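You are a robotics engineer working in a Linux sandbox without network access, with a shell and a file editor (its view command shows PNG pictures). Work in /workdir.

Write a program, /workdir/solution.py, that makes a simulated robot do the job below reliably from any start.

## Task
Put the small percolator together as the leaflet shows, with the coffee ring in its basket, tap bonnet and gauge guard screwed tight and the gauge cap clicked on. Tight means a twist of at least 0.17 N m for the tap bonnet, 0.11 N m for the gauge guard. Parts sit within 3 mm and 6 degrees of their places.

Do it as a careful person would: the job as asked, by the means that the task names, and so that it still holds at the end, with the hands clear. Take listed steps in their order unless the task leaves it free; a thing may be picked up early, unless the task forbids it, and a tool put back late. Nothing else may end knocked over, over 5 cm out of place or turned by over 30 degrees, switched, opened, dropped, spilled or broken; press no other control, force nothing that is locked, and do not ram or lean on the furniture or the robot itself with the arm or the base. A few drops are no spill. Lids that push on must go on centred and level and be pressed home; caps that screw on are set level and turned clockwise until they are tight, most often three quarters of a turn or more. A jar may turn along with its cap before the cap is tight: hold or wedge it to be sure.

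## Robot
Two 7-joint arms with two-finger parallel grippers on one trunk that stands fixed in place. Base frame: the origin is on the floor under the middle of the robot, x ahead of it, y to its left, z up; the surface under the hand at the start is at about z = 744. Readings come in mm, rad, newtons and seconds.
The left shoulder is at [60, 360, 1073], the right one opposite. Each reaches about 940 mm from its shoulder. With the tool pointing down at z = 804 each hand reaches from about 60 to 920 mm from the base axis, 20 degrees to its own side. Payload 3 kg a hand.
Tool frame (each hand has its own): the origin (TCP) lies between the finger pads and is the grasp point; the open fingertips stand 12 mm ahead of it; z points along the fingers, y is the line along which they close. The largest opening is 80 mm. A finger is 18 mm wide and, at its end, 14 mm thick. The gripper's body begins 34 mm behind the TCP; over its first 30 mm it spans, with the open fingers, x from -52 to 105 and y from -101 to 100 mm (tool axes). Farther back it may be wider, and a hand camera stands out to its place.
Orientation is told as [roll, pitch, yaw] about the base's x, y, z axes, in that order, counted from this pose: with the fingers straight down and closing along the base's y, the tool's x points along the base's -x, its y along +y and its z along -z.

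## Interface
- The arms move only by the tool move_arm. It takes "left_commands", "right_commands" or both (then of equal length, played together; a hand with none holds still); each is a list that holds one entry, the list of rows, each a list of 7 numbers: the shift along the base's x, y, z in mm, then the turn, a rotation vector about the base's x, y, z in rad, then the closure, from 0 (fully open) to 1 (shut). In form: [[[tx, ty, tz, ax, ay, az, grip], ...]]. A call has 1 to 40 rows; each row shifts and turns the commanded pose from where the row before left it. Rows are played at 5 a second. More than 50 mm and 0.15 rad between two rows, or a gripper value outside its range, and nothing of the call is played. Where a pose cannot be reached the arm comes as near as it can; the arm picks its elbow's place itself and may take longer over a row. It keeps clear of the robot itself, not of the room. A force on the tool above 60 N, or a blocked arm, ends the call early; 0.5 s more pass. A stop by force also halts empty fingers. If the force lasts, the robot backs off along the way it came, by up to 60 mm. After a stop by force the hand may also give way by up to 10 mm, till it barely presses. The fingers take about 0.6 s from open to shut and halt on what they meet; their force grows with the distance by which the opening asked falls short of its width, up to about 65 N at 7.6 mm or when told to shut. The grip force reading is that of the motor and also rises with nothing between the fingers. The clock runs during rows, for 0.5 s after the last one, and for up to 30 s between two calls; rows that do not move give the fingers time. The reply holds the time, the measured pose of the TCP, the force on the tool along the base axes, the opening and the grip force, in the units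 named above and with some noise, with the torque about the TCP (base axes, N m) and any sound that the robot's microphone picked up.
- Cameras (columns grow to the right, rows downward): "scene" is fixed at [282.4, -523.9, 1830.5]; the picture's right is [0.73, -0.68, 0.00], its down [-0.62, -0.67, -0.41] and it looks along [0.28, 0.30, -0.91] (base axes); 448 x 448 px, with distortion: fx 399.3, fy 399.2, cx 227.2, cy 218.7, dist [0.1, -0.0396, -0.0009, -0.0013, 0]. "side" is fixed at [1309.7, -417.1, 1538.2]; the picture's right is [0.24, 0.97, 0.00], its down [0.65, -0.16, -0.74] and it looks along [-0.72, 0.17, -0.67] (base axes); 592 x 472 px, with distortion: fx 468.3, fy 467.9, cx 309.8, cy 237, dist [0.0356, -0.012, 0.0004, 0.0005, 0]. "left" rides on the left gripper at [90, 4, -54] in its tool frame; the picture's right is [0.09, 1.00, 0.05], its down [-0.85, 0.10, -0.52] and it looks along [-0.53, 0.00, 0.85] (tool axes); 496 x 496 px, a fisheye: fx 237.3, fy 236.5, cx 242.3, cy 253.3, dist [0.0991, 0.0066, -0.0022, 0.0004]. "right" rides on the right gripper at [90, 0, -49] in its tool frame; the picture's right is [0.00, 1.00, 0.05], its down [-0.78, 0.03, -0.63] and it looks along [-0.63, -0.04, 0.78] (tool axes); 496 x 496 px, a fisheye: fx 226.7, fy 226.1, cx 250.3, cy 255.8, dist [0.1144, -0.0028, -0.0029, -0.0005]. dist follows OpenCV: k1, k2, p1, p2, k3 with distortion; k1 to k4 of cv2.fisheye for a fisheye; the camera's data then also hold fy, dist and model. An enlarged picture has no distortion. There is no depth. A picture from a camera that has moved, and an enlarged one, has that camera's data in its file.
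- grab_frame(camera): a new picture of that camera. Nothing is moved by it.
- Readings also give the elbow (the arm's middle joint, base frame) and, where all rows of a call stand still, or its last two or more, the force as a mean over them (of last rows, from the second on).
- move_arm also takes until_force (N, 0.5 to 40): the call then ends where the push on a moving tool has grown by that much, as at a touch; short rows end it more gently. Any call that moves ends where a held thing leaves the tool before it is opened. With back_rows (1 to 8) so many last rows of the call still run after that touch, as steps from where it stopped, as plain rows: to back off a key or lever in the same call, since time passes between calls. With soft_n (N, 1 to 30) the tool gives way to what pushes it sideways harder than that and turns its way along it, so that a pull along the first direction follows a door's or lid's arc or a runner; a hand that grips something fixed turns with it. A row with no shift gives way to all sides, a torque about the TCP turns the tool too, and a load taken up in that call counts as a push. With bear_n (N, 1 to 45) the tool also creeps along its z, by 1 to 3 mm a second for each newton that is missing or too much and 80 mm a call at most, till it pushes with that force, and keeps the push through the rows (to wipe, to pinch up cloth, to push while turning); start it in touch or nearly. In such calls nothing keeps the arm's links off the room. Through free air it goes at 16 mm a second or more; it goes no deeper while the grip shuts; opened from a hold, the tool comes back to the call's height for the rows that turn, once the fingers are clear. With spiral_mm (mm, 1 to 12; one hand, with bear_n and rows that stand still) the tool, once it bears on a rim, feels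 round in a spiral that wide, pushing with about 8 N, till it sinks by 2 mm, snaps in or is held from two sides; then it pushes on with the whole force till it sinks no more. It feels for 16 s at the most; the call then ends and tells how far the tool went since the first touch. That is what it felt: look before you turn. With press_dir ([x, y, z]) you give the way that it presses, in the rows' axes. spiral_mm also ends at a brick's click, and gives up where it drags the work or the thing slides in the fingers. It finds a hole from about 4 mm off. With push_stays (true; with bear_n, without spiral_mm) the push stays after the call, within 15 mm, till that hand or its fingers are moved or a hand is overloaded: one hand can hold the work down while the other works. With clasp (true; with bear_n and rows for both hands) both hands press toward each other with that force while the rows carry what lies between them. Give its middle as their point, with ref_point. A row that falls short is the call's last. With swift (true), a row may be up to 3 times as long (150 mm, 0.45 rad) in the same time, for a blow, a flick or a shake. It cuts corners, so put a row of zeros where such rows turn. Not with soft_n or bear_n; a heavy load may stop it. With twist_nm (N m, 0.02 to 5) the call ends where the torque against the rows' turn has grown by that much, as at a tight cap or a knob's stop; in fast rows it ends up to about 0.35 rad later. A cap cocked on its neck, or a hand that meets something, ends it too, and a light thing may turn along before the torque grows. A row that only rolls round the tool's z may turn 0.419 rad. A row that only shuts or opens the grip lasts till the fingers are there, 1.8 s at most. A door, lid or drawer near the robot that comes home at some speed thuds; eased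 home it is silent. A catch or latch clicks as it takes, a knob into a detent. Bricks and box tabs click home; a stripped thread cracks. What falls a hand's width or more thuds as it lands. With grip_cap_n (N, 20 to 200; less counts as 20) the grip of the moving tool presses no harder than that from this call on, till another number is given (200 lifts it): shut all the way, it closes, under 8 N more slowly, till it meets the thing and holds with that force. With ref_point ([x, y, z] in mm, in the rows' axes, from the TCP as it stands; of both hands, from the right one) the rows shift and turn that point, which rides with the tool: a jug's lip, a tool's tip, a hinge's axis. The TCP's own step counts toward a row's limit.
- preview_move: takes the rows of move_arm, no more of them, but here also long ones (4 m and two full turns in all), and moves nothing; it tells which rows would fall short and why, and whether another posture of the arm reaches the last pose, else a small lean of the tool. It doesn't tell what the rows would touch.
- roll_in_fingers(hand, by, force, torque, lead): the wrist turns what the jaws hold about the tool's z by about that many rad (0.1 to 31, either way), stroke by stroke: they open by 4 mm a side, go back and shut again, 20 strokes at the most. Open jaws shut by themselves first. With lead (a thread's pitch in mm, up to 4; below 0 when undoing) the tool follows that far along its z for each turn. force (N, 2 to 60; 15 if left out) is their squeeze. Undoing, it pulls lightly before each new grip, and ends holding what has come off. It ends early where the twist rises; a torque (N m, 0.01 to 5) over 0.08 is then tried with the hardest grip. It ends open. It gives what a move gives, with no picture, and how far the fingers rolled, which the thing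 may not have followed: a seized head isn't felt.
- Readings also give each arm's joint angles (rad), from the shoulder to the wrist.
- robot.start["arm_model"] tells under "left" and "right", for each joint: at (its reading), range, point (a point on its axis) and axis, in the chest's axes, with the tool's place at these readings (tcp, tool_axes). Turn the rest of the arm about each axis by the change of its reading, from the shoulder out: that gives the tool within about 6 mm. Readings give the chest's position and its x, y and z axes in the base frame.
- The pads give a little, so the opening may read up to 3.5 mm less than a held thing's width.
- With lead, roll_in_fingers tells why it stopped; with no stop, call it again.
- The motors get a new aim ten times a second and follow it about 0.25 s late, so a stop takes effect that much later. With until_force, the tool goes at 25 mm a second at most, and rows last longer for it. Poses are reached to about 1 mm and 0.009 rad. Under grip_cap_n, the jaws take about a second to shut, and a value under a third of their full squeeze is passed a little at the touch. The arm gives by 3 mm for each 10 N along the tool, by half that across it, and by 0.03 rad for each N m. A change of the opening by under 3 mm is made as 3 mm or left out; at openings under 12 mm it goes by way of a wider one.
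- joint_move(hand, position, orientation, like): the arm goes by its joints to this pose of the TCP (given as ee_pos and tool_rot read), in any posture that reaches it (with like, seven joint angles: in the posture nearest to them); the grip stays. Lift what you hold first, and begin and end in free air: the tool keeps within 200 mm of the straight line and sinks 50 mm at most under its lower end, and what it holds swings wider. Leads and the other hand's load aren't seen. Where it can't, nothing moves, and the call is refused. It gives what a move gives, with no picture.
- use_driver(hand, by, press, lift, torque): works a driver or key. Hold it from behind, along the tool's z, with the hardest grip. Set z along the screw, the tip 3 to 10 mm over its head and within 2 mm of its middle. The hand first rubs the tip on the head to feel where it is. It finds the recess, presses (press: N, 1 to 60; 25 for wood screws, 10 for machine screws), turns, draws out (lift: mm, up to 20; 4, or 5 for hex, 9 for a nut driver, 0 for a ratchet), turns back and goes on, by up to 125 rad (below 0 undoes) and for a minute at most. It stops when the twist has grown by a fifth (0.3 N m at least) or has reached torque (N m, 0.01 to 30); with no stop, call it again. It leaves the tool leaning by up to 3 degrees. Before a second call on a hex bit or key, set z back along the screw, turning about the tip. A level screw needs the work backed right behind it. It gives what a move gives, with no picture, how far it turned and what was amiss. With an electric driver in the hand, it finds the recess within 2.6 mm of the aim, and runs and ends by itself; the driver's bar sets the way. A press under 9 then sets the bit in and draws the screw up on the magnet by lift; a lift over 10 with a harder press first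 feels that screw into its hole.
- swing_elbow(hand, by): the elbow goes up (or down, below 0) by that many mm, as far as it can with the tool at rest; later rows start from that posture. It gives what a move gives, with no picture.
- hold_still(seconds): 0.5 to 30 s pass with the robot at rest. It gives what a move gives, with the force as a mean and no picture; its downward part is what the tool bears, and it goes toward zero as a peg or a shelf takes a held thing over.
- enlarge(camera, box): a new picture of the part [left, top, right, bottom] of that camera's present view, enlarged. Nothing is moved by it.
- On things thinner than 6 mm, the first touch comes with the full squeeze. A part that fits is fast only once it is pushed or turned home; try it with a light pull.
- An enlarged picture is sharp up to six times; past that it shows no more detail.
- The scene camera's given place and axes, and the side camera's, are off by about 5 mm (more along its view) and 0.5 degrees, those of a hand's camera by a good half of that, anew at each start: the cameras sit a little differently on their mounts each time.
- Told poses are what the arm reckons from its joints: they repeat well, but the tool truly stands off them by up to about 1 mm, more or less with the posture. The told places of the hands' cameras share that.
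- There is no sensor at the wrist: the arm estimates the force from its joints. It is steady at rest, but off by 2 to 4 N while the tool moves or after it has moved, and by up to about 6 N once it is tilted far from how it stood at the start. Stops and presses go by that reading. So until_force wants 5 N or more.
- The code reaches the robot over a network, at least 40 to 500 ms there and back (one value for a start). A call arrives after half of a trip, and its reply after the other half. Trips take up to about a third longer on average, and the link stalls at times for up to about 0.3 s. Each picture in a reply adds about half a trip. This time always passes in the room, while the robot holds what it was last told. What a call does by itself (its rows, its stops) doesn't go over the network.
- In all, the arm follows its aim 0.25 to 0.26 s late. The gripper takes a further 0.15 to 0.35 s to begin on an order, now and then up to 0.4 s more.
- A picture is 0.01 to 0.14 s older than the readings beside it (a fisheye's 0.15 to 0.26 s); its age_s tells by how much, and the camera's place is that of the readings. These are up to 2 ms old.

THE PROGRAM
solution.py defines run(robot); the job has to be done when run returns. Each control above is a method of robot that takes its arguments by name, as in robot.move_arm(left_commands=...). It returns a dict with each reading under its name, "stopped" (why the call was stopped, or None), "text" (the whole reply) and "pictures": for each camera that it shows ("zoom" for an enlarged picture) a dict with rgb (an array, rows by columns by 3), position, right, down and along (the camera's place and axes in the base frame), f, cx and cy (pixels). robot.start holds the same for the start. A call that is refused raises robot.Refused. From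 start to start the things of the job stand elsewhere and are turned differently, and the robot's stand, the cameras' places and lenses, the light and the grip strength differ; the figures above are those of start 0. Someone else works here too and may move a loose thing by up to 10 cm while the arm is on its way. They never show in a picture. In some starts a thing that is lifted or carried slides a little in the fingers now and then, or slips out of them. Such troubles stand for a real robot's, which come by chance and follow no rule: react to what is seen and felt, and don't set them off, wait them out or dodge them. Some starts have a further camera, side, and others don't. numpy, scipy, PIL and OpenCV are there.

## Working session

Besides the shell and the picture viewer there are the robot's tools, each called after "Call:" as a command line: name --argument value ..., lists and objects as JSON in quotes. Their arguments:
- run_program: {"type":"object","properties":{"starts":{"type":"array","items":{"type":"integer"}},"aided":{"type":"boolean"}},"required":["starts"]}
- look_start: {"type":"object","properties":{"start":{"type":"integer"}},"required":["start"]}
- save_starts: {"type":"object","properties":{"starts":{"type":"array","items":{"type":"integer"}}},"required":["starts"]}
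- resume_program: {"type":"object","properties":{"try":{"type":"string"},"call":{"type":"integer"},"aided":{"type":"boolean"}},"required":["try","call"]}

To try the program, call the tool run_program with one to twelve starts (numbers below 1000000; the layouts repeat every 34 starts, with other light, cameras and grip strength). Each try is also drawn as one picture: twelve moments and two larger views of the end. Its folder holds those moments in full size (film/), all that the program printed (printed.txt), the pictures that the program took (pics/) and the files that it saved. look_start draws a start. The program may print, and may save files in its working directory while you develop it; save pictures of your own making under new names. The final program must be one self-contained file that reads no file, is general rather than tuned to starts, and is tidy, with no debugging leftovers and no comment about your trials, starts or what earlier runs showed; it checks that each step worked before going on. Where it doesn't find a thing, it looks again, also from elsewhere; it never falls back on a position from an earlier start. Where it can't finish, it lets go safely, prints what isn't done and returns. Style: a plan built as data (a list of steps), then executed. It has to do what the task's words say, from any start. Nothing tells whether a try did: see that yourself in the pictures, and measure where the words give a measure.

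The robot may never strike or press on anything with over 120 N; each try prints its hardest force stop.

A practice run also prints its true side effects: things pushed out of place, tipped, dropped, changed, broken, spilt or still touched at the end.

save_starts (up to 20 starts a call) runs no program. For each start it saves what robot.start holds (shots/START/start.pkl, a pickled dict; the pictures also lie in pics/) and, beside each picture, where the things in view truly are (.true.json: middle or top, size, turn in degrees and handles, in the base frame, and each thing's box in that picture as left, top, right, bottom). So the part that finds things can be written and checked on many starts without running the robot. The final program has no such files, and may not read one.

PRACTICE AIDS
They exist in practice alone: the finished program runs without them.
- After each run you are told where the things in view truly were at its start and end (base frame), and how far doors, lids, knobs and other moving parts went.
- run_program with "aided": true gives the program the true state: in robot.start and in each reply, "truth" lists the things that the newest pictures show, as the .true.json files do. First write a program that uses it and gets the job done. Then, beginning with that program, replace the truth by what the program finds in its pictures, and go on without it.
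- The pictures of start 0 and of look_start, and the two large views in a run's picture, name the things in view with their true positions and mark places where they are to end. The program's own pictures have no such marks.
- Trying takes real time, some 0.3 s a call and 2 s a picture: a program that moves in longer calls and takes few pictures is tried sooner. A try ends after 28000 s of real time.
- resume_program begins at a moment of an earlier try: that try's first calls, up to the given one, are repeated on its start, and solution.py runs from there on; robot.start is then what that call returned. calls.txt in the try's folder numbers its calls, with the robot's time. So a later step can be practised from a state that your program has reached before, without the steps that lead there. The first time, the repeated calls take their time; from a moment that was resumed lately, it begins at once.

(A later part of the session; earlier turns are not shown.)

```bash
cd /workdir && cat dev/g_scene.py dev/h_planner.py dev/c_parts.py
```

```text
# ---------------------------------------------------------------- what stands where

TABLE = 740.0  # the table's rough height, till it is measured
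SHOVE = 120.0  # how far someone else may have moved a part


class Scene:
    """The poses of the things as last seen, the parts that sit in the pot, and where missing ones last were."""

    def __init__(self, table):
        self.table, self.poses, self.seated, self.last = table, {}, [], {}

    def loose(self):
        return {name: pose for name, pose in self.poses.items() if name in PARTS and name not in self.seated}

    def cloud(self, name):
        return self.poses[name].out(SHAPES[name].cloud)

    def forget(self, name):
        self.last[name] = self.poses.pop(name).p

    def things(self, *without):
        return [(SHAPES[name], pose) for name, pose in self.poses.items() if name not in without]

    def relief(self, *without):
        return Relief(self.table, [pose.out(shape.cloud) for shape, pose in self.things(*without)])

    def note(self, name, pose):
        """Parts that sit in the pot go with it."""
        for part in self.seated if name == POT else ():
            self.poses[part] = pose @ self.poses[POT].inverse() @ self.poses[part]
        self.poses[name] = pose

    def note_with_pot(self, name, pose):
        """Notes a part that is fast on the pot, and so tells where the pot stands."""
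        self.note(POT, self.poses[POT].shifted((pose.p - self.seat(PARTS[name], 0).p) * (1, 1, 0)))
        self.note(name, pose)

    def seat(self, part, height):
        return self.poses[POT] @ Pose(part.seat + height * UP)

    def at_seat(self, part, pose):
        return norm(self.seat(part, 0).into(pose.p)[:2]) < 12 and pose.p[2] > self.table + 50

    def depth(self, part, pose=None):
        """The height of a part's foot in the pot, if it is at its seat."""
        pose = pose or self.poses[part.name]
        return pose.p[2] - self.poses[POT].p[2] if self.at_seat(part, pose) else np.inf

    def wedged(self, part):
        return part.push and part.name in self.poses and self.depth(part) < part.inside

    def off_trays(self, points):
        """How far each point lies outside the nearest tray."""
        return np.min([np.full(len(points), np.inf)] + [np.abs(self.poses[name].into(points)[:, :2]).max(1) - 138
                                                        for name in TRAYS if name in self.poses], 0)

    def ground(self, middle, radius, step):
        """Points on the table and the trays' floors."""
        points = lattice(*[span(-radius, radius, step)] * 2, [0])
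        points = points[norm(points) <= radius] + vec(*middle[:2], self.table)
        return points + np.multiply.outer(self.off_trays(points) < 0, TRAY_FLOOR * UP)

    def free_spots(self, part):
        """The roomiest spots on the trays and between them, at some distance from each other."""
        ends = [self.poses[name].p for name in TRAYS]
        points = self.ground(np.mean(ends, 0), 650, 12)
        off, between = self.off_trays(points), cKDTree(along(*ends, 10)).query(points)[0] < 110
        points = points[(off < -part.shape.radius - 20) | (off > part.shape.radius + 15) & between]
        others = np.concatenate([pose.out(shape.cloud[::5]) for shape, pose in self.things(part.name)])
        others = others[others[:, 2] > self.table + TRAY_FLOOR + 3]
        tall = others[others[:, 2] > self.table + 35]
        room = np.minimum(cKDTree(others[:, :2]).query(points[:, :2])[0] - part.shape.radius,
                          cKDTree(tall[:, :2]).query(points[:, :2])[0] / 3)
        spots, least = [], 0.4 * room.max()
        while len(spots) < 8 and room.max() >= least:
            spots.append(points[room.argmax()])
            room[norm(points - spots[-1]) < 70] = -np.inf
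        return np.array(spots)

    def fit(self, name, guess, views, reach, spin=False):
        """Fits a thing that rests on the table or a tray."""
        shape = SHAPES[name]
        if guess.lean > 0.3:
            doubt, turns = (reach, reach, 1.5, 0.08, 0.08, 0.15), 1
        else:
            swing = 0.3 if shape.spins > 1 else reach / 150 * (len(shape.pieces) > 1)
            doubt, turns = (reach, reach, 0.8 * (name not in TRAYS), 0, 0, swing), shape.spins if spin else 1
        return best_of(Fitting(shape, guess @ upright(AXIS, 2 * pi * k / turns), views, doubt, self.things(name)).solve(reach)
                       for k in range(turns))

    def refine(self, name, views, reach, least=SEEN):
        """Notes a better pose for a known thing if these views show it; tells whether they do."""
        fit = self.fit(name, self.poses[name], views, reach, spin=True)
        D.fit("refine", name, fit, self.poses[name])  #D
        if fit.match > least:
            self.note(name, fit.pose)
        return fit.match > least

    def level(self, views, near):
        """Fits the pot near one of these poses, and by the empty pot the table's height; tells if its turn is sure."""
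        empty = not self.seated
        body = best_of(Fitting(POT_BODY, pose, views, (8, 8, 8 * empty, 0, 0, 0)).solve(10) for pose in near)
        turns = [upright(AXIS, yaw) for yaw in span(0, 2 * pi, 0.04)]
        turned = max((Fitting(POT_FITTINGS, guess, views, (2, 2, 2 * empty, 0, 0, 0.04)).solve(4)
                      for guess in scan(POT_FITTINGS, body.pose.p[None], turns, views, 2, 6)),
                     key=lambda fit: (fit.match - 0.12) * fit.count)
        fit = Fitting(SHAPES[POT], turned.pose, views, (3, 3, 3 * empty, 0, 0, 0.02)).solve(3)
        D.fit("level %.2f %d" % (turned.match, turned.count), POT, fit, fit.pose, None, TAP)  #D
        if fit.match > 0.15:
            self.table = fit.pose.p[2]
            self.note(POT, fit.pose)
            for name in {*TRAYS, "leaflet"} & set(self.poses):
                self.poses[name] = self.poses[name].shifted((self.table - self.poses[name].p[2]) * UP)
        return turned.match > FAINT and turned.count > 300

    def sketch(self, views):
        """Roughly finds the pot, the trays at its sides and the leaflet behind; tells whether all are known."""
        self.level(views, scan(POT_BODY, self.ground(vec(650, -100), 520, 8), [ORIGIN], views, 7, 3))
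        for name, beside, way in ((TRAYS[0], POT, (-50, 300)), (TRAYS[1], POT, (-80, -300)), ("leaflet", TRAYS[0], (260, 0))):
            if beside in self.poses:
                guesses = self.guesses(name, views, self.poses[beside].p[:2] + way, 280, STANDING, 4)
                fit = best_of((self.fit(name, guess, views, 13) for guess in guesses), 1)
                D.fit("sketch", name, fit, fit.pose)  #D
                if fit.likeness(1) > 0.22:
                    self.note(name, fit.pose)
        return {POT, *TRAYS, "leaflet"} <= set(self.poses)

    def turn_trays(self):
        """A tray's outline is the same four ways round; the part in its first holder tells which it is."""
        for tray, part in zip(TRAYS, ("pump stem", "gauge guard")):
            holder = SHAPES[tray].pieces[-2].at.p
            self.poses[tray] = min((self.poses[tray] @ upright(AXIS, k * pi / 2) for k in range(4)),
                                   key=lambda pose: norm(pose.out(holder) - self.poses[part].p))

    def guesses(self, name, views, middle, radius, rests, count):
        """Where in this circle the thing may be, by these views."""
        shape = SHAPES[name]
        step = 0.75 * np.sqrt(shape.size)
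        places = self.ground(middle, radius, step)
        if shape.size > 100:
            places[:, 2] = self.table
        poses = []
        for lean, roll in np.radians(rests):
            axes = turn(vec(0, lean, 0)) @ turn(roll * UP)
            foot = -axes @ shape.middle * (1, 1, 0) - (shape.cloud @ axes[2]).min() * UP if lean else AXIS
            yaws = np.arange(0, 2 * pi, 1.6 * step / shape.size) if lean else shape.yaws
            poses += [upright(AXIS, yaw) @ Pose(foot, axes) for yaw in yaws]
        if shape.size < 100:
            places = places[self.relief(name, *TRAYS).lack(places[:, None], 6, 0) < 0.5]
            places = places[views[0].shows(places + poses[0].out(shape.middle), self.things(name, *TRAYS))]
        return scan(shape, places, poses, views, 0.6 * step, count)


# ---------------------------------------------------------------- choosing hands and stances

@dataclass(frozen=True)
class Move:
    hand: "Hand"
    take: Stance
    put: Stance
    held: Pose    # the part in the tool's frame
    direct: bool  # to the part's seat, and not to a spot from which it is taken anew

    @cached_property
    def cost(self):
        detour = min(3, self.hand.offset(self.take) / 8) + norm(self.take.p - self.hand.aim.p) / 800
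        return self.take.cost + self.put.cost + 0.15 * abs(self.take.yaw - self.put.yaw) + detour

    @property
    def end(self):
        return self.put.pose @ self.held


class Planner:
    def __init__(self, hands, scene):
        self.hands, self.scene, self.failed = hands, scene, []

    def wary(self, stance, cost=0.0):
        """The stance with this cost added, and more for each time that a like one has failed."""
        alike = sum(norm((stance.p - other.p)[:2]) < 90 and norm(wrap(stance.angles - other.angles)) < 0.45 for other in self.failed)
        return replace(stance, cost=stance.cost + cost + 5 * alike)

    def room(self, part):
        """The relief without the part and what lies within it on its seat."""
        within = [name for name in self.scene.seated if PARTS[name].seat is part.seat
                  and (part.seat is not AXIS or name == part.onto) and not part.aside]
        return self.scene.relief(part.name, *within)

    def grips(self, hand, part, pose, relief, angles, rise, offset=0.0):
        """The stances in which the part lies between the pads, `offset` off their middle."""
        R, (yaw, _, tilt) = attitude(angles), angles.T
        height = part.bite + 8.5 * np.cos(tilt) + 8.85 * np.abs(np.sin(tilt))
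        if fallen(pose):
            height[:] = min(part.bite + 8, part.shape.height - 3)
        p = pose.p + height[:, None] * pose.axis + part.aside * R[..., 1] - PAD * R[..., 2] + offset * level(yaw)
        fingers = finger_points(part.width, part.width + part.play)
        return rate(hand.chain, relief, p, angles, fingers, rise, self.scene.table + CLEAR)

    def takes(self, hand, part, pose, relief, rolls):
        """The stances in which the part can be taken.

        A ring needs room to turn, and falls straightest from fingers that slant so that the camera sees it from above.
        A spring needs enough of it between the pads."""
        if fallen(pose):
            return map(self.wary, self.grips(hand, part, pose, relief, lattice(heading(pose.axis) + vec(0, pi), rolls, TILTS), 8))
        if part.flats:
            angles = lattice(FINE_YAWS, [0], TILTS[np.abs(TILTS) < rad(40)])
            takes = self.grips(hand, part, pose, relief, angles, 1, -1.8 * np.sign(angles[:, 2:]))
            return [self.wary(take, np.interp(take.tilt, (-0.38, -0.26, -0.14, 0.14, 0.38), (0, 9, 14, 14, 10))) for take in takes
                    if sum(other.tilt == take.tilt and abs(other.yaw - take.yaw) < 0.3 for other in takes) == 7]
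        angles = lattice(FINE_YAWS if any(rolls) else YAWS, rolls, TILTS)
        if part.shape.size > 15:
            return map(self.wary, self.grips(hand, part, pose, relief, angles, 3))
        takes, axis = [], pose.out(along(AXIS, part.shape.height * UP, 0.1))
        for offset in (0, -4, 4):
            for take in self.grips(hand, part, pose, relief, angles, 9, offset):
                hold = part.shape.height * np.mean(np.abs(take.pose.into(axis) - PAD * UP).max(1) < 8.5)
                takes += [self.wary(take, abs(offset) / 2 + np.interp(hold, (2.8, 4.5, 6.5, 8), (16, 4, 0.7, 0)))] * bool(hold > 2.8)
        return takes

    def puts(self, hand, part, held, relief, spare=False):
        """The stances in which the held part is on its seat, or so near over it that it can be let go.

        A plan keeps some room to spare, since the part will not lie in the fingers quite as planned.
        A rubber part goes in best, and if it sticks only, while the other hand holds the pot."""
        roll, tilt = righting(held)
        if not -rad(80) < tilt < rad(55):
            return []
        angles = lattice(YAWS, [roll], [tilt])
        p = self.scene.seat(part, part.rest).p - apply(attitude(angles), held.p)
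        top = p[:, 2] + (RIM if part.seat is AXIS else part.entry) + 25 - part.rest
        fingers = finger_points(part.width, part.width + RELEASE)
        puts = rate(hand.chain, relief, p, angles, fingers, part.drop * (1 - 0.07 * spare), top, 4 + spare)
        alone = [not holds for holds in self.holds(hand, puts)] if part.soft and puts else [False] * len(puts)
        extra = 30 if self.scene.wedged(part) else 5
        return [self.wary(put, 7 * self.blind(hand, part, held, put, relief) + extra * lone + 2 / len(puts))
                for put, lone in zip(puts, alone)]

    def blind(self, hand, part, held, put, relief):
        """Whether the pot hides a seat beside it from the hand's camera."""
        mouth, sight = self.scene.seat(part, part.entry).p, put.pose.R @ (hand.bracket.p - held.p)
        return part.seat is not AXIS and relief.lack(along(mouth + 0.4 * sight, mouth + sight, 6), 14, 0) > 0

    def leeway(self, hand):
        """How far to either side the hand can turn the part that it holds on its seat."""
        turns = {round(wrap(put.yaw - hand.stance.yaw) / YAWS[1])
                 for put in self.puts(hand, hand.part, hand.held, self.room(hand.part))}
        return YAWS[1] * next((vec(low, low + 2) for low in (-1, 0, -2) if {low, low + 1, low + 2} <= turns), vec(-0.4, 0.4))

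    def holds(self, hand, stances):
        """For each of these stances, those in which the other hand stands over the lid's knob, well clear of it."""
        chain, angles = self.hands[hand is self.hands[0]].chain, lattice(YAWS, [0], np.radians([-20, 0, 20, 35]))
        p = np.tile(self.scene.poses["lid"].out((SHAPES["lid"].height + 24) * UP), (len(angles), 1))
        holds = [self.wary(hold) for hold in rate(chain, self.scene.relief(), p, angles, finger_points(0, 0), 1, p[:, 2] + 60)]
        if not holds:
            return [[] for _ in stances]
        others = bulk(chain, holds)
        return [sorted((replace(hold, cost=hold.cost - room / 12)
                        for hold, room in zip(holds, apart(others, bulk(hand.chain, [stance]))) if room > 55),
                       key=lambda hold: hold.cost) for stance in stances]

    def rests(self, hand, part, held, relief, spots):
        """The stances in which the held part stands on one of the spots, or else lies on it, or else touches it."""
        roll, tilt = righting(held)
        for lean in [0] + [sign * rad(lean) for lean, _ in part.shape.lying[:1] for sign in (1, -1)] + [-tilt]:
            angles = np.tile(lattice(YAWS, [roll], [wrap(tilt + lean)]), (len(spots), 1))
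            R = attitude(angles)
            p = np.repeat(spots, len(YAWS), 0) - apply(R, held.out(part.shape.middle)) * (1, 1, 0)
            p -= (held.out(part.shape.cloud) @ R[0, 2]).min() * UP
            fingers = finger_points(part.width, part.width + part.play)
            stances = rate(hand.chain, relief, p, angles, fingers, 12 if lean == -tilt else 3, p[:, 2] + 80)
            if stances:
                return stances
        return []

    def fits(self, hand, stance):
        """Whether the hand, with what it holds, can take this stance."""
        load = load_of(hand.part, hand.held)
        return bool(rate(hand.chain, self.scene.relief(), stance.p[None], stance.angles[None], load, 0, stance.p[2]))

    def options(self, part, pose, direct, rolls=(0.0,)):
        """Moves that take the part from this pose: the best for each way to end, best first."""
        relief, room, moves, tries = self.scene.relief(part.name), self.room(part), [], {}
        spots = None if direct else self.scene.free_spots(part)
        for hand in self.hands:
            groups = {}
            for take in self.takes(hand, part, pose, room if self.scene.at_seat(part, pose) else relief, rolls):
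                held = take.pose.inverse() @ pose
                groups.setdefault((*np.rint(20 * held.axis), *np.rint(held.p / 3)), []).append((take, held))
            for group in groups.values():
                held = group[0][1]
                puts = self.puts(hand, part, held, room, True) if direct else self.rests(hand, part, held, relief, spots)
                moves += [Move(hand, take, put, held, direct) for take, held in group[:5] for put in puts]
        for move in sorted(moves, key=lambda move: move.cost):
            end = move.end
            kind = (*np.rint(end.out(part.shape.middle)[:2] / 50), *np.rint(1.2 * end.axis), direct and move.take.tilt)
            if tries.setdefault(kind, 0) < 6:
                over = move.put.shifted((self.scene.seat(part, part.entry + HOVER).p[2] - end.p[2] if direct else 30) * UP)
                way = route(move.hand.chain, relief, move.take.shifted(30 * UP), over, load_of(part, move.held))
                tries[kind] += 6 if way else 1
                yield from [move] if way else []

    def move(self, part):
        """The best move to the part's seat, or to a spot from which that is much easier."""
        pose = self.scene.poses[part.name]
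        for rolls in ([0], [-7, 7], [-14, -10, 10, 14], [-22, -18, 18, 22]):
            rolls = np.radians(rolls)
            plans = [(move.cost, move) for move in islice(self.options(part, pose, True), int(rolls[0] == 0))]
            if not plans or plans[0][0] > 15 and not self.scene.wedged(part):
                plans += [(move.cost + onward.cost + 4, move)
                          for move in islice(self.options(part, pose, False, rolls), 20 if fallen(pose) else 6)
                          for onward in islice(self.options(part, move.end, True), 1)]
            if plans:
                return min(plans, key=lambda plan: plan[0])[1]
        return None

    def sweep(self, part):
        """The hand, its first stance and the angle for the longest stroke that screws the part on."""
        pose, room, step, sweeps = self.scene.seat(part, part.home), self.room(part), FINE_YAWS[1], []
        for hand in self.hands:
            for tilt in TILTS[np.abs(TILTS) < rad(31)]:
                run = []
                stances = self.grips(hand, part, pose, room, lattice(FINE_YAWS, [0], [tilt]), 0.5)
                for stance in sorted(stances, key=lambda stance: stance.yaw):
                    run = (run[-24:] if run and stance.yaw - run[-1].yaw < 1.5 * step else []) + [stance]
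                    worth = len(run) - 1.5 * np.mean([one.cost for one in run]) - norm(hand.aim.p - stance.p) / 150
                    sweeps += [(worth, hand, stance, stance.yaw - run[0].yaw)] if len(run) > 3 else []
        if not sweeps:
            raise Trouble(f"no hand has room to turn the {part.name}")
        return max(sweeps, key=lambda sweep: sweep[0])[1:]

    def lookout(self, point, height, tried=()):
        """A hand and a stance at this height from which it sees the point, away from the eyes tried."""
        relief, choices = self.scene.relief(), []
        grid = lattice(YAWS, [0], np.radians([0, -15]), np.radians([0, 15, 28, 40]))
        angles, slant = grid[:, :3], UP - np.tan(grid[:, 3:]) * level(grid[:, 0])
        for hand in (hand for hand in self.hands if not hand.part):
            bracket = attitude(angles) @ hand.bracket.p
            p = point + (self.scene.table + height + bracket[:, 2:] - point[2]) * slant - bracket
            for stance in rate(hand.chain, relief, p, angles, finger_points(0, WIDEST), 0, p[:, 2]):
                eye = stance.pose.out(hand.bracket.p)
                cost = (stance.cost + 2.5 * norm((eye - point)[:2]) / (eye - point)[2] + norm(stance.p - hand.aim.p) / 300
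                        + 0.5 * abs(stance.yaw - hand.chain.unwrap(hand.aim.p, hand.stance.yaw))
                        + 6 * sum(max(0, 1 - norm((eye - other)[:2]) / 220) for other in tried))
                choices.append((cost, hand, stance))
        if not choices:
            raise Trouble("no hand can look there")
        return min(choices, key=lambda choice: choice[0])[1:]


@dataclass(frozen=True)
class Part:
    """How a part is handled. Heights are those of its foot over the pot's foot."""
    name: str
    tray: int            # the tray at which it is sought first
    width: float         # its width between the fingers
    bite: float          # how far over its foot the fingertips hold it
    seat: np.ndarray     # its axis in the pot's frame
    onto: str            # the thing on which it is centred
    entry: float         # where it meets that thing
    inside: float        # once it is this low, it has found its way in
    home: float          # where it ends
    drop: float = 2.0    # how far over its home it may be let go where the hand has no room
    thread: float = 0.0  # how far it sinks as it is screwed on
    push: bool = False   # it has to be pressed home
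    click: bool = False  # and clicks then
    soft: bool = False   # it is of rubber: the fingers press it flat, and it slides home when twisted
    tippy: bool = False  # it lies on its side as readily as it stands
    aside: float = 0.0   # how far off its axis it is held
    slack: float = 2.8   # how far off its place it can lie when it is in
    flats: int = 0       # how many flats its wall has
    play: float = 16.0   # by how much the fingers open wider to take it

    @property
    def shape(self):
        return SHAPES[self.name]

    @property
    def rest(self):
        return self.home + self.thread


PARTS = {part.name: part for part in (
    Part("pump stem", 0, 10, 135, AXIS, POT, 72, 64.5, 62, drop=10),
    Part("stem spring", 0, 17.7, 3, AXIS, "pump stem", 211.7, 200, 133, drop=62, play=11),
    Part("basket", 0, 18, 36, AXIS, "pump stem", 211.7, 185, 149.5, drop=30),
    Part("coffee ring", 1, 34.5, 3.6, AXIS, "basket", 211.7, 216, 151, drop=66, aside=31.7, slack=9.5, flats=12, play=13),
    Part("spreader plate", 0, 27, 6, AXIS, "basket", 211.7, 195, 192),
    Part("lid", 1, 32.6, 31, AXIS, POT, 223.2, 222.2, 217.5, push=True),
    Part("seat cup", 0, 8, 28, TAP, POT, 97.4, 95, 74, push=True, soft=True),
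    Part("tap spring", 0, 14.8, 2.5, TAP, "seat cup", 111.8, 107, 90, drop=13, play=11),
    Part("bonnet", 0, 34.5, 11, TAP, POT, 111.8, 95.3, 89, thread=4.4, tippy=True),
    Part("gauge guard", 1, 21.7, 105, GAUGE, POT, 88.3, 87.9, 82.5, thread=4.5),
    Part("sight tube", 1, 13, 118, GAUGE, "gauge guard", 207.1, 110, 90.5, drop=12),
    Part("gauge cap", 1, 29.5, 7, GAUGE, "gauge guard", 217.1, 210.5, 199.5, push=True, click=True))}
```

```bash
cd /workdir && cat dev/a_geom.py dev/e_plan.py dev/d_hand.py
```

```text
"""Puts the small percolator together as its leaflet shows.

Lengths are in mm and angles in rad. A part's frame has its origin in the middle of its
foot and its z along its axis; the pot's x points at the tap.
"""
import re
import time
from contextlib import contextmanager, suppress
from copy import copy
from dataclasses import dataclass, field, replace
from functools import cached_property, lru_cache
from itertools import islice
from math import atan2, ceil, cos, pi, radians as rad, sin

import cv2
import numpy as np
from scipy.spatial import cKDTree
from scipy.spatial.transform import Rotation


class Trouble(Exception):
    """Something did not work; the text says what."""


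class PotGone(Trouble):
    """The pot has to be sought anew."""


class DeadEnd(Trouble):
    """A trouble that trying again does not mend."""


# ---------------------------------------------------------------- geometry

UP = np.array([0.0, 0.0, 1.0])
TOOL_DOWN = np.diag([-1.0, 1.0, -1.0])


def vec(*values):
    return np.array(values, float)


def norm(v):
    return np.sqrt(np.sum(np.square(v), axis=-1))


def unit(v):
    return v / (norm(v)[..., None] + 1e-12)


def wrap(angle):
    return (angle + pi) % (2 * pi) - pi


def heading(v):
    return np.arctan2(v[..., 1], v[..., 0])


def level(angle):
    """The level unit vector with this heading."""
    return np.stack([np.cos(angle), np.sin(angle), np.zeros_like(angle, float)], -1)


def turn(rotvec):
    rotvec = np.asarray(rotvec, float)
    return Rotation.from_rotvec(rotvec.reshape(-1, 3)).as_matrix().reshape(rotvec.shape + (3,))


def rotvec(matrix):
    return Rotation.from_matrix(matrix).as_rotvec()


def apply(matrix, v):
    return np.einsum("...ij,...j->...i", matrix, v)


def attitude(angles):
    """The tool's axes for (yaw, roll, tilt); the tilt leans the hand to its camera's side."""
    return Rotation.from_euler("ZXY", angles * vec(1, 1, -1)).as_matrix() @ TOOL_DOWN


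def lattice(*axes):
    return np.stack(np.meshgrid(*axes, indexing="ij"), -1).reshape(-1, len(axes))


def span(low, high, step):
    return np.linspace(low, high, ceil(abs(high - low) / step) + 1)


def box_points(low, high, step):
    """Points on the faces of a box."""
    points = lattice(*[span(a, b, step) for a, b in zip(low, high)])
    return points[(np.isclose(points, low) | np.isclose(points, high)).any(1)]


@dataclass(frozen=True)
class Pose:
    p: np.ndarray
    R: np.ndarray = field(default_factory=lambda: np.eye(3))

    def __matmul__(self, other):
        return Pose(self.p + self.R @ other.p, self.R @ other.R)

    def inverse(self):
        return Pose(-self.p @ self.R, self.R.T)

    def out(self, points):
        return points @ self.R.T + self.p

    def into(self, points):
        return (points - self.p) @ self.R

    def shifted(self, shift):
        return Pose(self.p + shift, self.R)

    @property
    def axis(self):
        return self.R[:, 2]

    @property
    def lean(self):
        return float(np.arccos(np.clip(self.R[2, 2], -1, 1)))


def between(start, goal, share):
    return Pose(start.p + share * (goal.p - start.p), turn(share * rotvec(goal.R @ start.R.T)) @ start.R)


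def line(start, goal, step):
    """Poses that lead straight from start to goal."""
    count = max(1, ceil(norm(goal.p - start.p) / step), ceil(norm(rotvec(goal.R @ start.R.T)) / 0.13))
    return [between(start, goal, (k + 1) / count) for k in range(count)]


def fallen(pose):
    return pose.lean > rad(25)


def upright(p, yaw=0.0):
    return Pose(np.asarray(p, float), turn(yaw * UP))


# ---------------------------------------------------------------- planning

WIDEST = 80.0
EMPTY = 1.5     # shut fingers that are nearer to each other hold nothing
PAD = 3.5       # the pads' middle lies this far ahead of the TCP
RELEASE = 8.0   # the fingers open by this much to let go
HOVER = 8.0     # a part is lined up this far over what it goes onto
CLEAR = 185.0   # this far over the table the hand clears all loose parts
HIGH = 335.0    # and this far it clears everything
HAND = np.concatenate([
    box_points((-21, -101, -60), (21, 101, -34), 14), box_points((-29, -101, -105), (29, 101, -70), 18),
    box_points((-52, -17, -82), (-30, 17, -44), 13), box_points((30, -26, -92), (107, 26, -46), 15),
    (46 * level(span(0, 2 * pi, 0.3)) + span(-230, -110, 20)[:, None, None] * UP).reshape(-1, 3),
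    box_points((-25, -88, -160), (25, 88, -125), 25)])
HAND_BALLS = [(0, 0, -5, 28), (75, 0, -68, 42), (0, 0, -65, 54), (0, 70, -70, 48), (0, -70, -70, 48),
              (0, 0, -140, 50), (0, 60, -142, 38), (0, -60, -142, 38), (0, 0, -200, 55)]
YAWS, FINE_YAWS = np.arange(24) * pi / 12, np.arange(72) * pi / 36
TILTS = np.radians([-54, -48, -42, -36, -29, -22, -15, -8, 0, 8, 15, 22, 28])


def finger_points(inner, outer):
    """The room that both fingers take at openings between inner and outer."""
    one = np.concatenate([
        box_points((-9, inner / 2 + 3, -5), (9, outer / 2 + 14, 12), 4.5),
        box_points((-10, inner / 2 + 12, -34), (10, outer / 2 + 25, -16), 7)])
    return np.r_[one, one * vec(1, -1, 1)]


class Relief:
    """How high things stand over the table, as a map."""

    CELL, CORNER, SIZE = 2.0, vec(-100, -1000), (700, 1000)

    def __init__(self, table, clouds):
        points = np.concatenate([np.zeros((1, 3)), *clouds])
        self.maps = {0: np.full(self.SIZE, table, np.float32)}
        np.maximum.at(self.maps[0], self.cells(points), points[:, 2].astype(np.float32))

    def cells(self, points):
        index = np.rint((points[..., :2] - self.CORNER) / self.CELL).astype(int)
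        return index[..., 0].clip(0, self.SIZE[0] - 1), index[..., 1].clip(0, self.SIZE[1] - 1)

    def lack(self, points, aside, above):
        """By how much each set of points must rise to keep these distances."""
        if aside not in self.maps:
            size = 2 * ceil(aside / self.CELL) + 1
            disc = cv2.getStructuringElement(cv2.MORPH_ELLIPSE, (size, size))
            self.maps[aside] = cv2.dilate(self.maps[0], disc)
        return np.max(self.maps[aside][self.cells(points)] + above - points[..., 2], -1)


@dataclass(frozen=True)
class Stance:
    """A pose of one hand, and how awkward it is."""
    p: np.ndarray
    yaw: float
    roll: float = 0.0
    tilt: float = 0.0
    cost: float = 0.0

    @property
    def angles(self):
        return vec(self.yaw, self.roll, self.tilt)

    @cached_property
    def pose(self):
        return Pose(self.p, attitude(self.angles))

    def shifted(self, shift):
        return replace(self, p=self.p + shift)

    def distance(self, other):
        return norm(self.p - other.p) + 100 * norm(wrap(self.angles - other.angles))


def stance_of(pose):
    return Stance(pose.p, *Rotation.from_matrix(pose.R @ TOOL_DOWN).as_euler("ZXY") * (1, 1, -1))


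def righting(held):
    """The hand's roll and tilt at which a part held like this is upright."""
    x, y, z = held.axis
    return np.arcsin(y), atan2(-x, -z)


def load_of(part, held):
    return np.r_[finger_points(part.width, part.width), held.out(part.shape.cloud[::7])]


def carried(points, p, R):
    return p[:, None] + points @ R.transpose(0, 2, 1)


def rate(chain, relief, p, angles, fingers, rise, top, margin=5):
    """The stances that can be had at most `rise` above p and left upward to `top`, best first."""
    R = attitude(angles)
    hand, tips = carried(HAND, p, R), carried(fingers, p, R)
    lack = np.maximum(relief.lack(hand, margin, 3.5), relief.lack(tips, 2, 1.2)).clip(0)
    keep = (lack <= rise) & (norm(p - chain.shoulder) < 1050)
    if not keep.any():
        return []
    cramped = ((relief.lack(hand, 14, 9) > lack).astype(float) + (relief.lack(hand, 9, 5) > lack)
               + 4 * (relief.lack(hand, 5, 3) > lack) + 1.5 * (relief.lack(tips, 5, 0) > lack + 3))[keep]
    p, angles, lack = (p + lack[:, None] * UP)[keep], angles[keep], lack[keep]
    angles[:, 0] = chain.unwrap(p, angles[:, 0])
    q, slack = chain.posture(p, angles)
    high = np.c_[p[:, :2], np.maximum(p[:, 2] + 30, np.broadcast_to(top, keep.shape)[keep])]
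    slack = np.minimum(slack, chain.posture(high, angles)[1] + 0.04)
    arm = chain.underside(q)
    fine = (slack > 0.016 * margin) & (relief.lack(arm, 2 * margin + 4, margin) <= 0)
    across = (0.3 - p[:, 1] / chain.shoulder[1]).clip(0)
    cost = (cramped + (relief.lack(arm, 30, 30) > 0) + (norm(angles[:, 1:] * (2, 1)) / rad(20)) ** 2
            + 4 * lack / (rise + 2) + 2 * (1 - slack / 0.4).clip(0) ** 2
            + 0.03 * q[:, 6] ** 2 + 0.5 * q[:, 4] ** 2 + 2 * across ** 2)
    return [Stance(p[i], *angles[i], cost[i]) for i in np.argsort(cost) if fine[i]]


def bulk(chain, stances):
    """The middles and radii of balls that fill an arm and its hand in each of these stances."""
    p, angles = np.array([stance.p for stance in stances]), np.array([stance.angles for stance in stances])
    balls = chain.balls(chain.posture(p, angles)[0]) + [(p + attitude(angles) @ ball[:3], ball[3]) for ball in HAND_BALLS]
    return np.stack([middle for middle, _ in balls], 1), vec(*(radius for _, radius in balls))


def apart(many, one):
    """The room between one arm in each of many stances and the other arm in one."""
    return (norm(many[0][:, :, None] - one[0]) - many[1][:, None] - one[1]).min((1, 2))


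def arch(heights):
    """The lowest profile without dips that lies over all these heights."""
    n = np.arange(len(heights))
    i, j, k = n[:, None, None], n[None, :, None], n[None, None, :]
    chord = heights[i] + (heights[j] - heights[i]) * (k - i) / np.maximum(j - i, 1)
    return np.where((i <= k) & (k <= j), chord, -np.inf).max((0, 1))


def route(chain, relief, start, goal, load):
    """Stances that lead up from start, over everything and down to goal, or None."""
    first, last = (replace(end, yaw=chain.unwrap(end.p, end.yaw)).angles for end in (start, goal))
    count = 2 + int(max(norm(goal.p - start.p) / 32, norm(last - first) / 0.12))
    share, angles = np.linspace(0, 1, count), np.linspace(first, last, count)
    R, points = attitude(angles), np.r_[HAND, load]
    for margin, pull in ((26, 0), (26, 70), (26, -70), (14, 0), (14, 70), (14, 140), (9, 40)):
        p = np.linspace(start.p, goal.p, count)
        p -= (pull * np.sin(pi * share))[:, None] * level(heading(p - chain.shoulder))
        lack = np.maximum(relief.lack(carried(points, p, R), margin, margin), 0)
        p[:, 2] += np.maximum.reduce([np.r_[0, lack[:-1]], lack, np.r_[lack[1:], 0]])
        for _ in range(3):
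            p[:, 2] = arch(p[:, 2])
            q, slack = chain.posture(p, angles)
            lack = relief.lack(chain.underside(q), margin, margin).clip(0)
            p[:, 2] += 1.5 * lack
            if slack.min() < 0.02 or not lack.any():
                break
        if slack.min() >= 0.02 and not lack.any():
            return [Stance(place, *turned) for place, turned in zip(p, angles)] + [goal]
    return None


@lru_cache
def hand_shape(gap):
    """The hand at this opening, with the edges of its fingers that its own camera sees."""
    a, z, t, g = 8.85, -5.0, 9.5, 3.8
    ends = np.array([
        ((a, 0, z), (a, t, z)), ((a, t, z), (a, t, 8)), ((a, 0, z), (a, 0, g - 2.2)), ((a, 14.4, z), (a, 14.4, 8)),
        ((a, 0, g - 2.2), (a, 1.6, g)), ((a, 1.6, g), (a, 0, g + 2.2)), ((a, 0, z), (2.2, 0, z)),
        ((2.2, 0, z), (0, 1.6, z)), ((0, 1.6, z), (-2.2, 0, z)), ((-2.2, 0, z), (-a, 0, z)),
        ((-a, 0, z), (-a, 8.4, z)), ((-a, 8.4, z), (a, 8.4, z)), ((8.55, 1, 10.4), (8.55, t, 10.4)),
        ((9.86, 25.7, -21), (9.86, 25.7, -31)), ((8.74, 15.26, z), (9.86, 25.7, -21)),
        ((-a, 8.4, z), (-10.36, 18.1, -24))]) + vec(0, gap / 2, 0)
    pieces = [Block((-30, -110, -100), (22, 110, -33)), Lines(np.r_[ends, ends * (1, -1, 1)], 1.0)]
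    for at in (ORIGIN, upright((0, 0, 0), pi)):
        pieces += [Block((-8.3, gap / 2 + 1.7, -4.9), (8.3, gap / 2 + 14.2, 10.2), at),
                   Block((-8.3, -4, 0), (8.3, 2.5, 38), at @ Pose(vec(0, gap / 2 + 12, -6), turn(vec(-2.62, 0, 0))))]
    return Shape(*pieces)


def find_mount(views, tool, gap):
    """How a hand's camera truly sits, from enlarged views of its open fingers."""
    shape, camera = Shape(hand_shape(gap).pieces[1], rough=0.12), views[0].camera
    shifts = lattice(*[span(-9, 9, 0.9)] * 3)
    guesses = scan(shape, shifts, [tool], views, 0.5, 3)
    fit = best_of(Fitting(shape, guess, views, [4] * 3 + [0.014] * 3).solve(1.0) for guess in guesses)
    return camera.inverse() @ tool @ fit.pose.inverse() @ camera, fit.match
```

```bash
cd /workdir && cat dev/b_kin.py dev/c_things.py dev/z_debug.py; cat hl.sh lg.sh rs.sh sm.sh
```

```text
# ---------------------------------------------------------------- kinematics

class Chain:
    """One arm's joints; all methods work on many postures at once."""

    def __init__(self, start, side):
        model, axes = start["arm_model"][side], np.array(start["chest axes"])
        chest = Pose(np.array(start["chest position"]), axes.T)
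        self.at = np.array(model["at"])
        self.low, self.high = np.array(model["range"]).T
        self.points = chest.out(np.array(model["point"]))
        self.axes = unit(np.array(model["axis"]) @ axes)
        tool_axes = Rotation.from_matrix(np.array(model["tool_axes"]).T).as_matrix()
        self.tool = chest @ Pose(np.array(model["tcp"]), tool_axes)
        self.shoulder = self.points[0]
        self.sense = np.sign(self.axes[0, 2])

    def forward(self, q):
        """The tool's place and axes, and each joint's point and axis."""
        R, shift = np.tile(np.eye(3), (len(q), 1, 1)), np.zeros((len(q), 3))
        points, axes = [], []
        for point, axis, angle in zip(self.points, self.axes, (q - self.at).T):
            points.append(R @ point + shift)
            axes.append(R @ axis)
            K = np.cross(np.eye(3), axis)
            R = R @ (np.eye(3) + np.multiply.outer(np.sin(angle), K)
                     + np.multiply.outer(1 - np.cos(angle), K @ K))
            shift = points[-1] - R @ point
        return R @ self.tool.p + shift, R @ self.tool.R, np.stack(points, 1), np.stack(axes, 1)

    def solve(self, p, R, q, rounds, straighten=0.0):
        """Postures for the poses, by least steps from q, and by how many mm each misses."""
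        for _ in range(rounds):
            at, axes_now, points, axes = self.forward(q)
            error = np.c_[(p - at) / 300, rotvec(R @ axes_now.transpose(0, 2, 1))]
            miss = 300 * norm(error)
            error *= np.minimum(1, 120 / (miss + 1e-9))[:, None]
            Jt = np.concatenate([np.cross(axes, at[:, None] - points) / 300, axes], 2)
            J = Jt.transpose(0, 2, 1)
            pull = -straighten * q * (np.arange(7) == 2)
            step = np.linalg.solve(J @ Jt + 2e-3 * np.eye(6), (error - apply(J, pull))[..., None])
            q = np.clip(q + pull + (Jt @ step)[..., 0], self.low, self.high)
        return q, miss

    def unwrap(self, p, yaw):
        """The yaw among its equals that the last joint can take at p."""
        middle = heading(p - self.shoulder) - self.sense * (self.low[6] + self.high[6]) / 2
        return middle + wrap(yaw - middle)

    def posture(self, p, angles):
        """Postures with the elbow up for these poses, and the least room left to a limit."""
        bearing = heading(p - self.shoulder)
        q = np.tile(vec(0, 0.4, 0, 1.9, 0, 0.9, 0), (len(p), 1))
        q[:, 0], q[:, 6] = self.sense * bearing, self.sense * (bearing - self.unwrap(p, angles[:, 0]))
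        q, miss = self.solve(p, attitude(angles), q, 22, straighten=0.5)
        return q, np.where(miss < 2, self.slack(q), -1.0)

    def slack(self, q):
        stretched = q[:, 3] - 0.6
        return np.minimum(np.minimum(q - self.low, self.high - q).min(1), stretched)

    def balls(self, q):
        """The middles and radii of balls that fill the wrist, the forearm and the elbow."""
        _, _, points, axes = self.forward(q)
        wrist, across = points[:, 5], axes[:, 5]
        back = axes[:, 4] * np.sign(np.sum(axes[:, 4] * (points[:, 3] - wrist), 1))[:, None]
        return [(points[:, 3], 70)] + [(wrist + along * back + aside * across, radius) for along, aside, radius in (
            (0, 0, 55), (0, 75, 52), (0, -75, 52), (75, 80, 38), (75, -80, 38), (140, 60, 40),
            (140, -60, 40), (220, 0, 60), (300, 0, 62), (380, 0, 62))]

    def underside(self, q):
        rim = np.r_[[-UP], 0.8 * level(np.arange(6) * pi / 3) - 0.6 * UP]
        return np.concatenate([centre[:, None] + radius * rim for centre, radius in self.balls(q)], 1)


def pipe(toward, height, radius, length):
    """A pipe that leaves the pot's wall."""
    axes = turn(heading(toward) * UP) @ turn(vec(0, pi / 2, 0))
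    return Lathe([(0, 0), (radius, 0), (radius, length), (0, length)], Pose(84 * unit(toward) + height * UP, axes))


def circle(radius, height):
    return spun(vec(radius, height), np.arange(8) * pi / 4)


def spring(radius, height, wire, colour):
    coil = Coil(radius, height, wire)
    return Shape(coil, spots=[(colour, coil.core[48::3])], lying=FLAT, spins=6)


def holder(x, y, inner, top):
    return Blank([(inner, TRAY_FLOOR), (inner + 3.2, TRAY_FLOOR), (inner + 3.2, top), (inner, top)], Pose(vec(x, y, 0)))


def tray(*holders):
    pieces = [Block((-135, -135, 0), (135, 135, TRAY_FLOOR - 0.1))]
    for side in np.arange(4) * pi / 2:
        pieces += [Rim([((139, -122, 9.3), (139, 122, 9.3))], 5, upright(AXIS, side)),
                   Fence([((x, -140, 12), (x, 140, 12)) for x in (136.5, 138, 139.5)], 2, upright(AXIS, side)),
                   Block((135.5, -127, 0), (137.9, 127, 9.2), upright(AXIS, side)),
                   Block((184, -12, 0), (190, 12, 9.2), upright(AXIS, side + pi / 4))]
    square = circle(1, 0) @ turn(pi / 8 * UP) / cos(pi / 8)
    return Shape(*pieces, *holders, spots=[("blue", 126 * square + TRAY_FLOOR * UP), ("warm", 156 * square)],
                 yaws=span(-0.78, 0.78, 0.07), rough=0.6)


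def leaflet():
    sheet = Pose(vec(0, 0, 1.5), turn(vec(0, rad(29), 0)))
    margins = [("grey", sheet.out(lattice([-1], [y], span(20, 280, 40)))) for y in (-190, 190)]
    return Shape(Block((-1, -210, 0), (1, 210, 297), sheet, "yz"), Block((4, -205, 10), (12, 205, 303), sheet),
                 spots=margins + [("warm", lattice([-25], span(-190, 190, 50), [0]))],
                 yaws=span(-0.8, 0.8, 0.06), rough=1.5)


TRAY_FLOOR, RIM = 4.0, 225.0
AXIS, TAP, GAUGE = vec(0, 0, 0), vec(130.7, 0, 0), 119 * level(rad(50))
STANDING, FLAT = [(0, 0)], [(90, 0)]
POT, TRAYS = "percolator", ("basket tray", "lid tray")
BODY = [(0, 5), (86.2, 5), (86.2, 55.6), (85.2, 55.7), (85.2, 223), (83, 223.2), (83, 58), (26, 58), (26, 72),
        (22.7, 72), (19.7, 65.5), (19.7, 61), (0, 61)]
FITTINGS = [
    Block((-25, 86, 188), (25, 112, 195), sharp="xy"), Block((-25, -112, 188), (25, -86, 195), sharp="xy"),
    Lathe([(0, 45.5), (5.7, 45.5), (7.4, 67.5), (12.8, 67.5), (12.8, 73.5), (0, 73.5)], Pose(TAP)),
    Lathe([(9.4, 73.5), (12.8, 73.5), (12.8, 97.4), (10.7, 97.4), (9.4, 96.1)], Pose(TAP)),
    Lathe([(0, 62.8), (11.8, 62.8), (11.8, 81), (7.45, 81), (7.45, 88.3), (0, 88.3)], Pose(GAUGE)),
    pipe(TAP, 78, 6.9, 37), pipe(GAUGE, 69.5, 5.3, 28)]
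POT_BODY, POT_FITTINGS = Shape(Lathe(BODY), rough=0.6), Shape(Blank(BODY), *FITTINGS)
SHAPES = {
    POT: Shape(Lathe(BODY), *FITTINGS, rough=0.3),
    "basket tray": tray(holder(90, -85, 20.4, 10.3), holder(-50, 100, 10.2, 10)),
    "lid tray": tray(holder(99.5, 99.5, 12.1, 24), holder(29.5, 99.5, 7.6, 24)),
    "leaflet": leaflet(),
    "pump stem": Shape(
        Lathe([(0, 0), (19.4, 0), (19.4, 1.3), (5, 7), (5, 68.6), (9, 68.6), (9, 71), (5, 71), (5, 148.3),
               (3.6, 149.7), (0, 149.7)]), lying=[(95, 0)]),
    "stem spring": spring(7.93, 15.8, 0.9, "grey"),
    "basket": Shape(
        Lathe([(5.4, 0), (66, 0), (66, 41.7), (63.2, 41.7), (63.2, 1.5), (9, 1.5), (9, 47.9), (5.4, 47.9)]), rough=0.3),
    "coffee ring": Shape(
        Lathe([(20, 2), (26, 0), (41, 0), (47, 2.5), (52.4, 8.5), (47.5, 15.3), (41, 18.3), (26, 18.3),
               (20.2, 16.2), (17, 13), (15.3, 9)]), rough=0.4),
    "spreader plate": Shape(
        Lathe([(9.8, 0), (68.2, 0), (68.2, 1.3), (13.5, 1.3), (13.5, 15.3), (9.8, 15.3)]), rough=0.3),
    "lid": Shape(
        Lathe([(0, 0), (81, 0), (81, 7.5), (87.8, 7.5), (87.8, 10.1), (8.5, 25), (8.5, 32.2), (16.3, 32.2),
               (16.3, 44), (14, 46.5), (0, 46.5)]), rough=0.3),
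    "seat cup": Shape(
        Lathe([(0, 0), (6, 0), (9, 3.7), (9, 15.8), (4, 15.8), (4, 36.8), (3.2, 37.8), (0, 37.8)]),
        spots=[("red", circle(7, 12))], lying=FLAT),
    "tap spring": spring(6.62, 13.8, 0.8, "gold"),
    "bonnet": Shape(
        Lathe([(0, 21), (13.5, 21), (13.5, 0), (17.6, 0), (17.6, 9), (17, 9), (17, 24.7), (13, 28.8), (0, 28.8)]),
        Block((-9.5, -3.7, 28.8), (9.5, 3.7, 54.8), sharp="xyz"),
        spots=[("red", circle(2, 47)), ("black", circle(13, 13))], lying=[(92, 0), (103, 90)], spins=5),
    "gauge guard": Shape(
        Lathe([(7.8, 0), (10.85, 0), (10.85, 124.6), (8.7, 124.6), (7.8, 123.6)]),
        spots=[("black", circle(8, 113))], lying=FLAT),
    "sight tube": Shape(
        Lathe([(0, 0), (6.5, 0), (6.5, 125.3), (5.7, 126.6), (0, 126.6)]), spots=[("grey", circle(3, 123))], lying=FLAT),
    "gauge cap": Shape(
        Lathe([(0, 18), (11, 18), (11, 0), (14.85, 0), (14.85, 8.1), (14.75, 8.1), (14.75, 19.7), (12, 23.8), (0, 23.8)]),
        spots=[("grey", circle(7, 22))], lying=FLAT),
}




import pickle, traceback
np.set_printoptions(suppress=True)
TRUE = {"pump stem": "pump stem", "stem spring": "stem spring", "basket": "coffee basket", "coffee ring": "coffee filter ring",
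        "spreader plate": "spreader plate", "lid": "percolator lid", "seat cup": "tap seat cup", "tap spring": "tap spring",
        "bonnet": "tap bonnet", "gauge guard": "gauge guard", "sight tube": "sight tube", "gauge cap": "gauge cap"}
def world_of(T):
    W = {}
    for n, m in TRUE.items():
        if m in T:
            t = T[m]
            R = turn(rad(t["yaw"]) * UP) @ turn(vec(0, rad(t["tilt"]) * (t["tilt"] > 25), 0))
            W[n] = Pose(vec(*t["centre"]) - R[:, 2] * t["size"][2] / 2, R)
    if "small percolator" in T:
        t = T["small percolator"]; a = rad(t["yaw"])
        W["percolator"] = upright((t["centre"][0] - 28.5 * sin(a), t["centre"][1] + 28.5 * cos(a), t["foot_top_z"][0]), a - pi / 2)
    for n in TRAYS:
        if n in T: W[n] = upright((*T[n]["centre"][:2], T[n]["foot_top_z"][0]), rad(T[n]["yaw"] + 90))
    return W
def flat(p): return None if p is None else (p.p, p.R)
class Debug:
    def __init__(s): s.lines, s.T, s.time, s.calls, s.views, s.fits, s.last, s.raw = [], {}, 0.0, 0, {}, [], None, {}
    def wrap(s, robot):
        s.states = {}
        class Proxy:
            start, Refused = robot.start, robot.Refused
            def __getattr__(_, name):
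                def call(**k):
                    r = getattr(robot, name)(**k); s.calls += 1; s.last = r
                    s.time = r.get("time", s.time)
                    if r.get("pictures"): s.T.update({t["name"]: t for t in r.get("truth") or []})
                    return r
                return call
        s.T.update({t["name"]: t for t in robot.start.get("truth") or []})
        return Proxy()
    def log(s, *a):
        line = "%4d %4.0f " % (s.calls, s.time) + " ".join(str(np.round(x, 2)) if isinstance(x, (np.ndarray, float)) else str(x) for x in a)
        with open("log.txt", "a") as f: f.write(" ".join(line.split("\n")) + "\n")
    def dump(s, job, step):
        st = {k: v for k, v in job.robot.start.items() if k in ("arm_model", "chest axes", "chest position")}
        st["pictures"] = {h.side: {k: v for k, v in job.robot.start["pictures"][h.side].items() if k != "rgb"} for h in job.hands}
        sc = job.scene
        s.states[step[:2]] = (s.calls, st, sc.table, {k: flat(v) for k, v in sc.poses.items()}, list(sc.seated),
                              [(flat(h.bracket), flat(h.mount), flat(h.aim), h.closure, {k: v for k, v in h.reply.items() if k.startswith(h.side) or k == "stopped"}) for h in job.hands])
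    def acted(s, arm, control, k):
        r = arm.reply; heard = [l for l in r["text"].split("\n") if l.startswith("heard")]
        if r["stopped"] or heard: s.log("   >", control, str(r["stopped"])[:300], *heard)
    def shot(s, hand, view):
        pic = list(s.last["pictures"].values())[0]; view.id = s.calls
        s.views[view.id] = ({k: v for k, v in pic.items() if k != "rgb"}, flat(hand.mount), round(hand.gap), flat(view.tool), s.last.get("truth"), len(s.views) + 1)
    def fit(s, tag, name, fit, guess, tool=None, at=None):
        W = world_of(s.T); at = SHAPES[name].height / 2 * UP if at is None else at
        R = np.eye(3) if tool is None else turn(stance_of(tool).yaw * UP)
        err = "err %s" % np.round((fit.pose.out(at) - W[name].out(at)) @ R, 1) if name in W else ""
        s.log("   ", tag, name, "m %.2f s %.2f" % (fit.match, fit.sight), "d", np.round((fit.pose.out(at) - guess.out(at)) @ R, 1), "lean %.1f" % np.degrees(fit.pose.lean), err, "#%d" % len(s.fits))
        s.fits.append((tag, name, s.raw.get(id(fit), (None, None))[1], flat(fit.pose), fit.match)); s.raw.clear()
    def truly(s, part):
        W = world_of(s.T)
        if part.name in W and POT in W:
            t = s.T[TRUE[part.name]]; s.log("   TRUE", W[POT].into(W[part.name].p) - part.seat, "tilt", t["tilt"], "yaw", t["yaw"], "pot", W[POT].p, s.T["small percolator"]["yaw"])
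    def scene(s, scene):
        W = world_of(s.T); s.log("SCENE table", scene.table, *["%s %s" % (n, np.round(p.p - W[n].p, 1) if n in W else np.round(p.p)) for n, p in scene.poses.items()])
D = Debug()
NAMES = {id(v): k for k, v in SHAPES.items()}
_solve = Fitting.solve
def solve(self, reach):
    fit = _solve(self, reach)
    D.raw[id(fit)] = fit, (flat(self.about @ self.within), [(getattr(v, "id", None), [(NAMES[id(a)], flat(b)) for a, b in v.covers[1:]]) for v in self.views], self.doubt,
                      [(NAMES[id(a)], flat(b)) for a, b in self.things], flat(self.about), reach)
    return fit
Fitting.solve = solve
_run = run
def run(robot):
    try: _run(robot)
    except Exception: print(traceback.format_exc()[-900:]); D.log(traceback.format_exc())
    D.log("END"); pickle.dump((D.views, D.fits), open("debug.pkl", "wb")); pickle.dump(D.states, open("states.pkl", "wb"))
# brief: troubles, hold, presses, trails
for d in "$@"; do printf "%s: " ${d#runs/}; awk '/STEP/{s=$5 $6} /TROUBLE|BLOCK|NOT SEAT|limit at|Traceback|FIND/{t=$0; gsub(/  */," ",t); split(t,a," "); printf "[%s %s %s] ", a[1], s, substr(t, index(t,a[3]), 60)} /HOLD/{printf "HOLD %s %s ", $4, $NF} /twisted/{printf "twist "} /pressed/{printf "%s%s:%.0f ", substr(s,1,1), $4, $6} /plumb seat cup m/{match($0,/lean [0-9.]+/); printf "%s ", substr($0,RSTART,RLENGTH)} /trails/{match($0,/ m [0-9.]+/); m=substr($0,RSTART+3,RLENGTH-3); if (m+0>0.35 && m+0>$4-0.1) printf "trail(%s %s/%s) ", s, m, $4} END{print ""}' $d/log.txt; done
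# usage: lg.sh run from to [grep -v pattern]
awk -v a=$2 -v b=$3 '$1>=a && $1<=b' runs/$1/log.txt | grep -v "${4:-XXXX}" | sed 's/  */ /g; s/the force on the tool changed.*/touch/; s/\[ /[/g; s/ \]/]/g' | cut -c1-150
# usage: rs.sh run action part count extra.py
python3 rs.py "$1" "$2" "$3" $4; [ -n "$5" ] && cat dev/$5 >> solution.py; true
for d in "$@"; do echo "== $d"; grep "STEP\|TROUBLE\|BLOCK\|NOT\|FIND\|heard\|twisted\|limit\|Traceback" $d/log.txt | sed 's/  */ /g; s/STEP fit //; s/STEP //' | cut -c1-120 | awk '{$2=""; printf "%s |", $0} END {print ""}'; done
```

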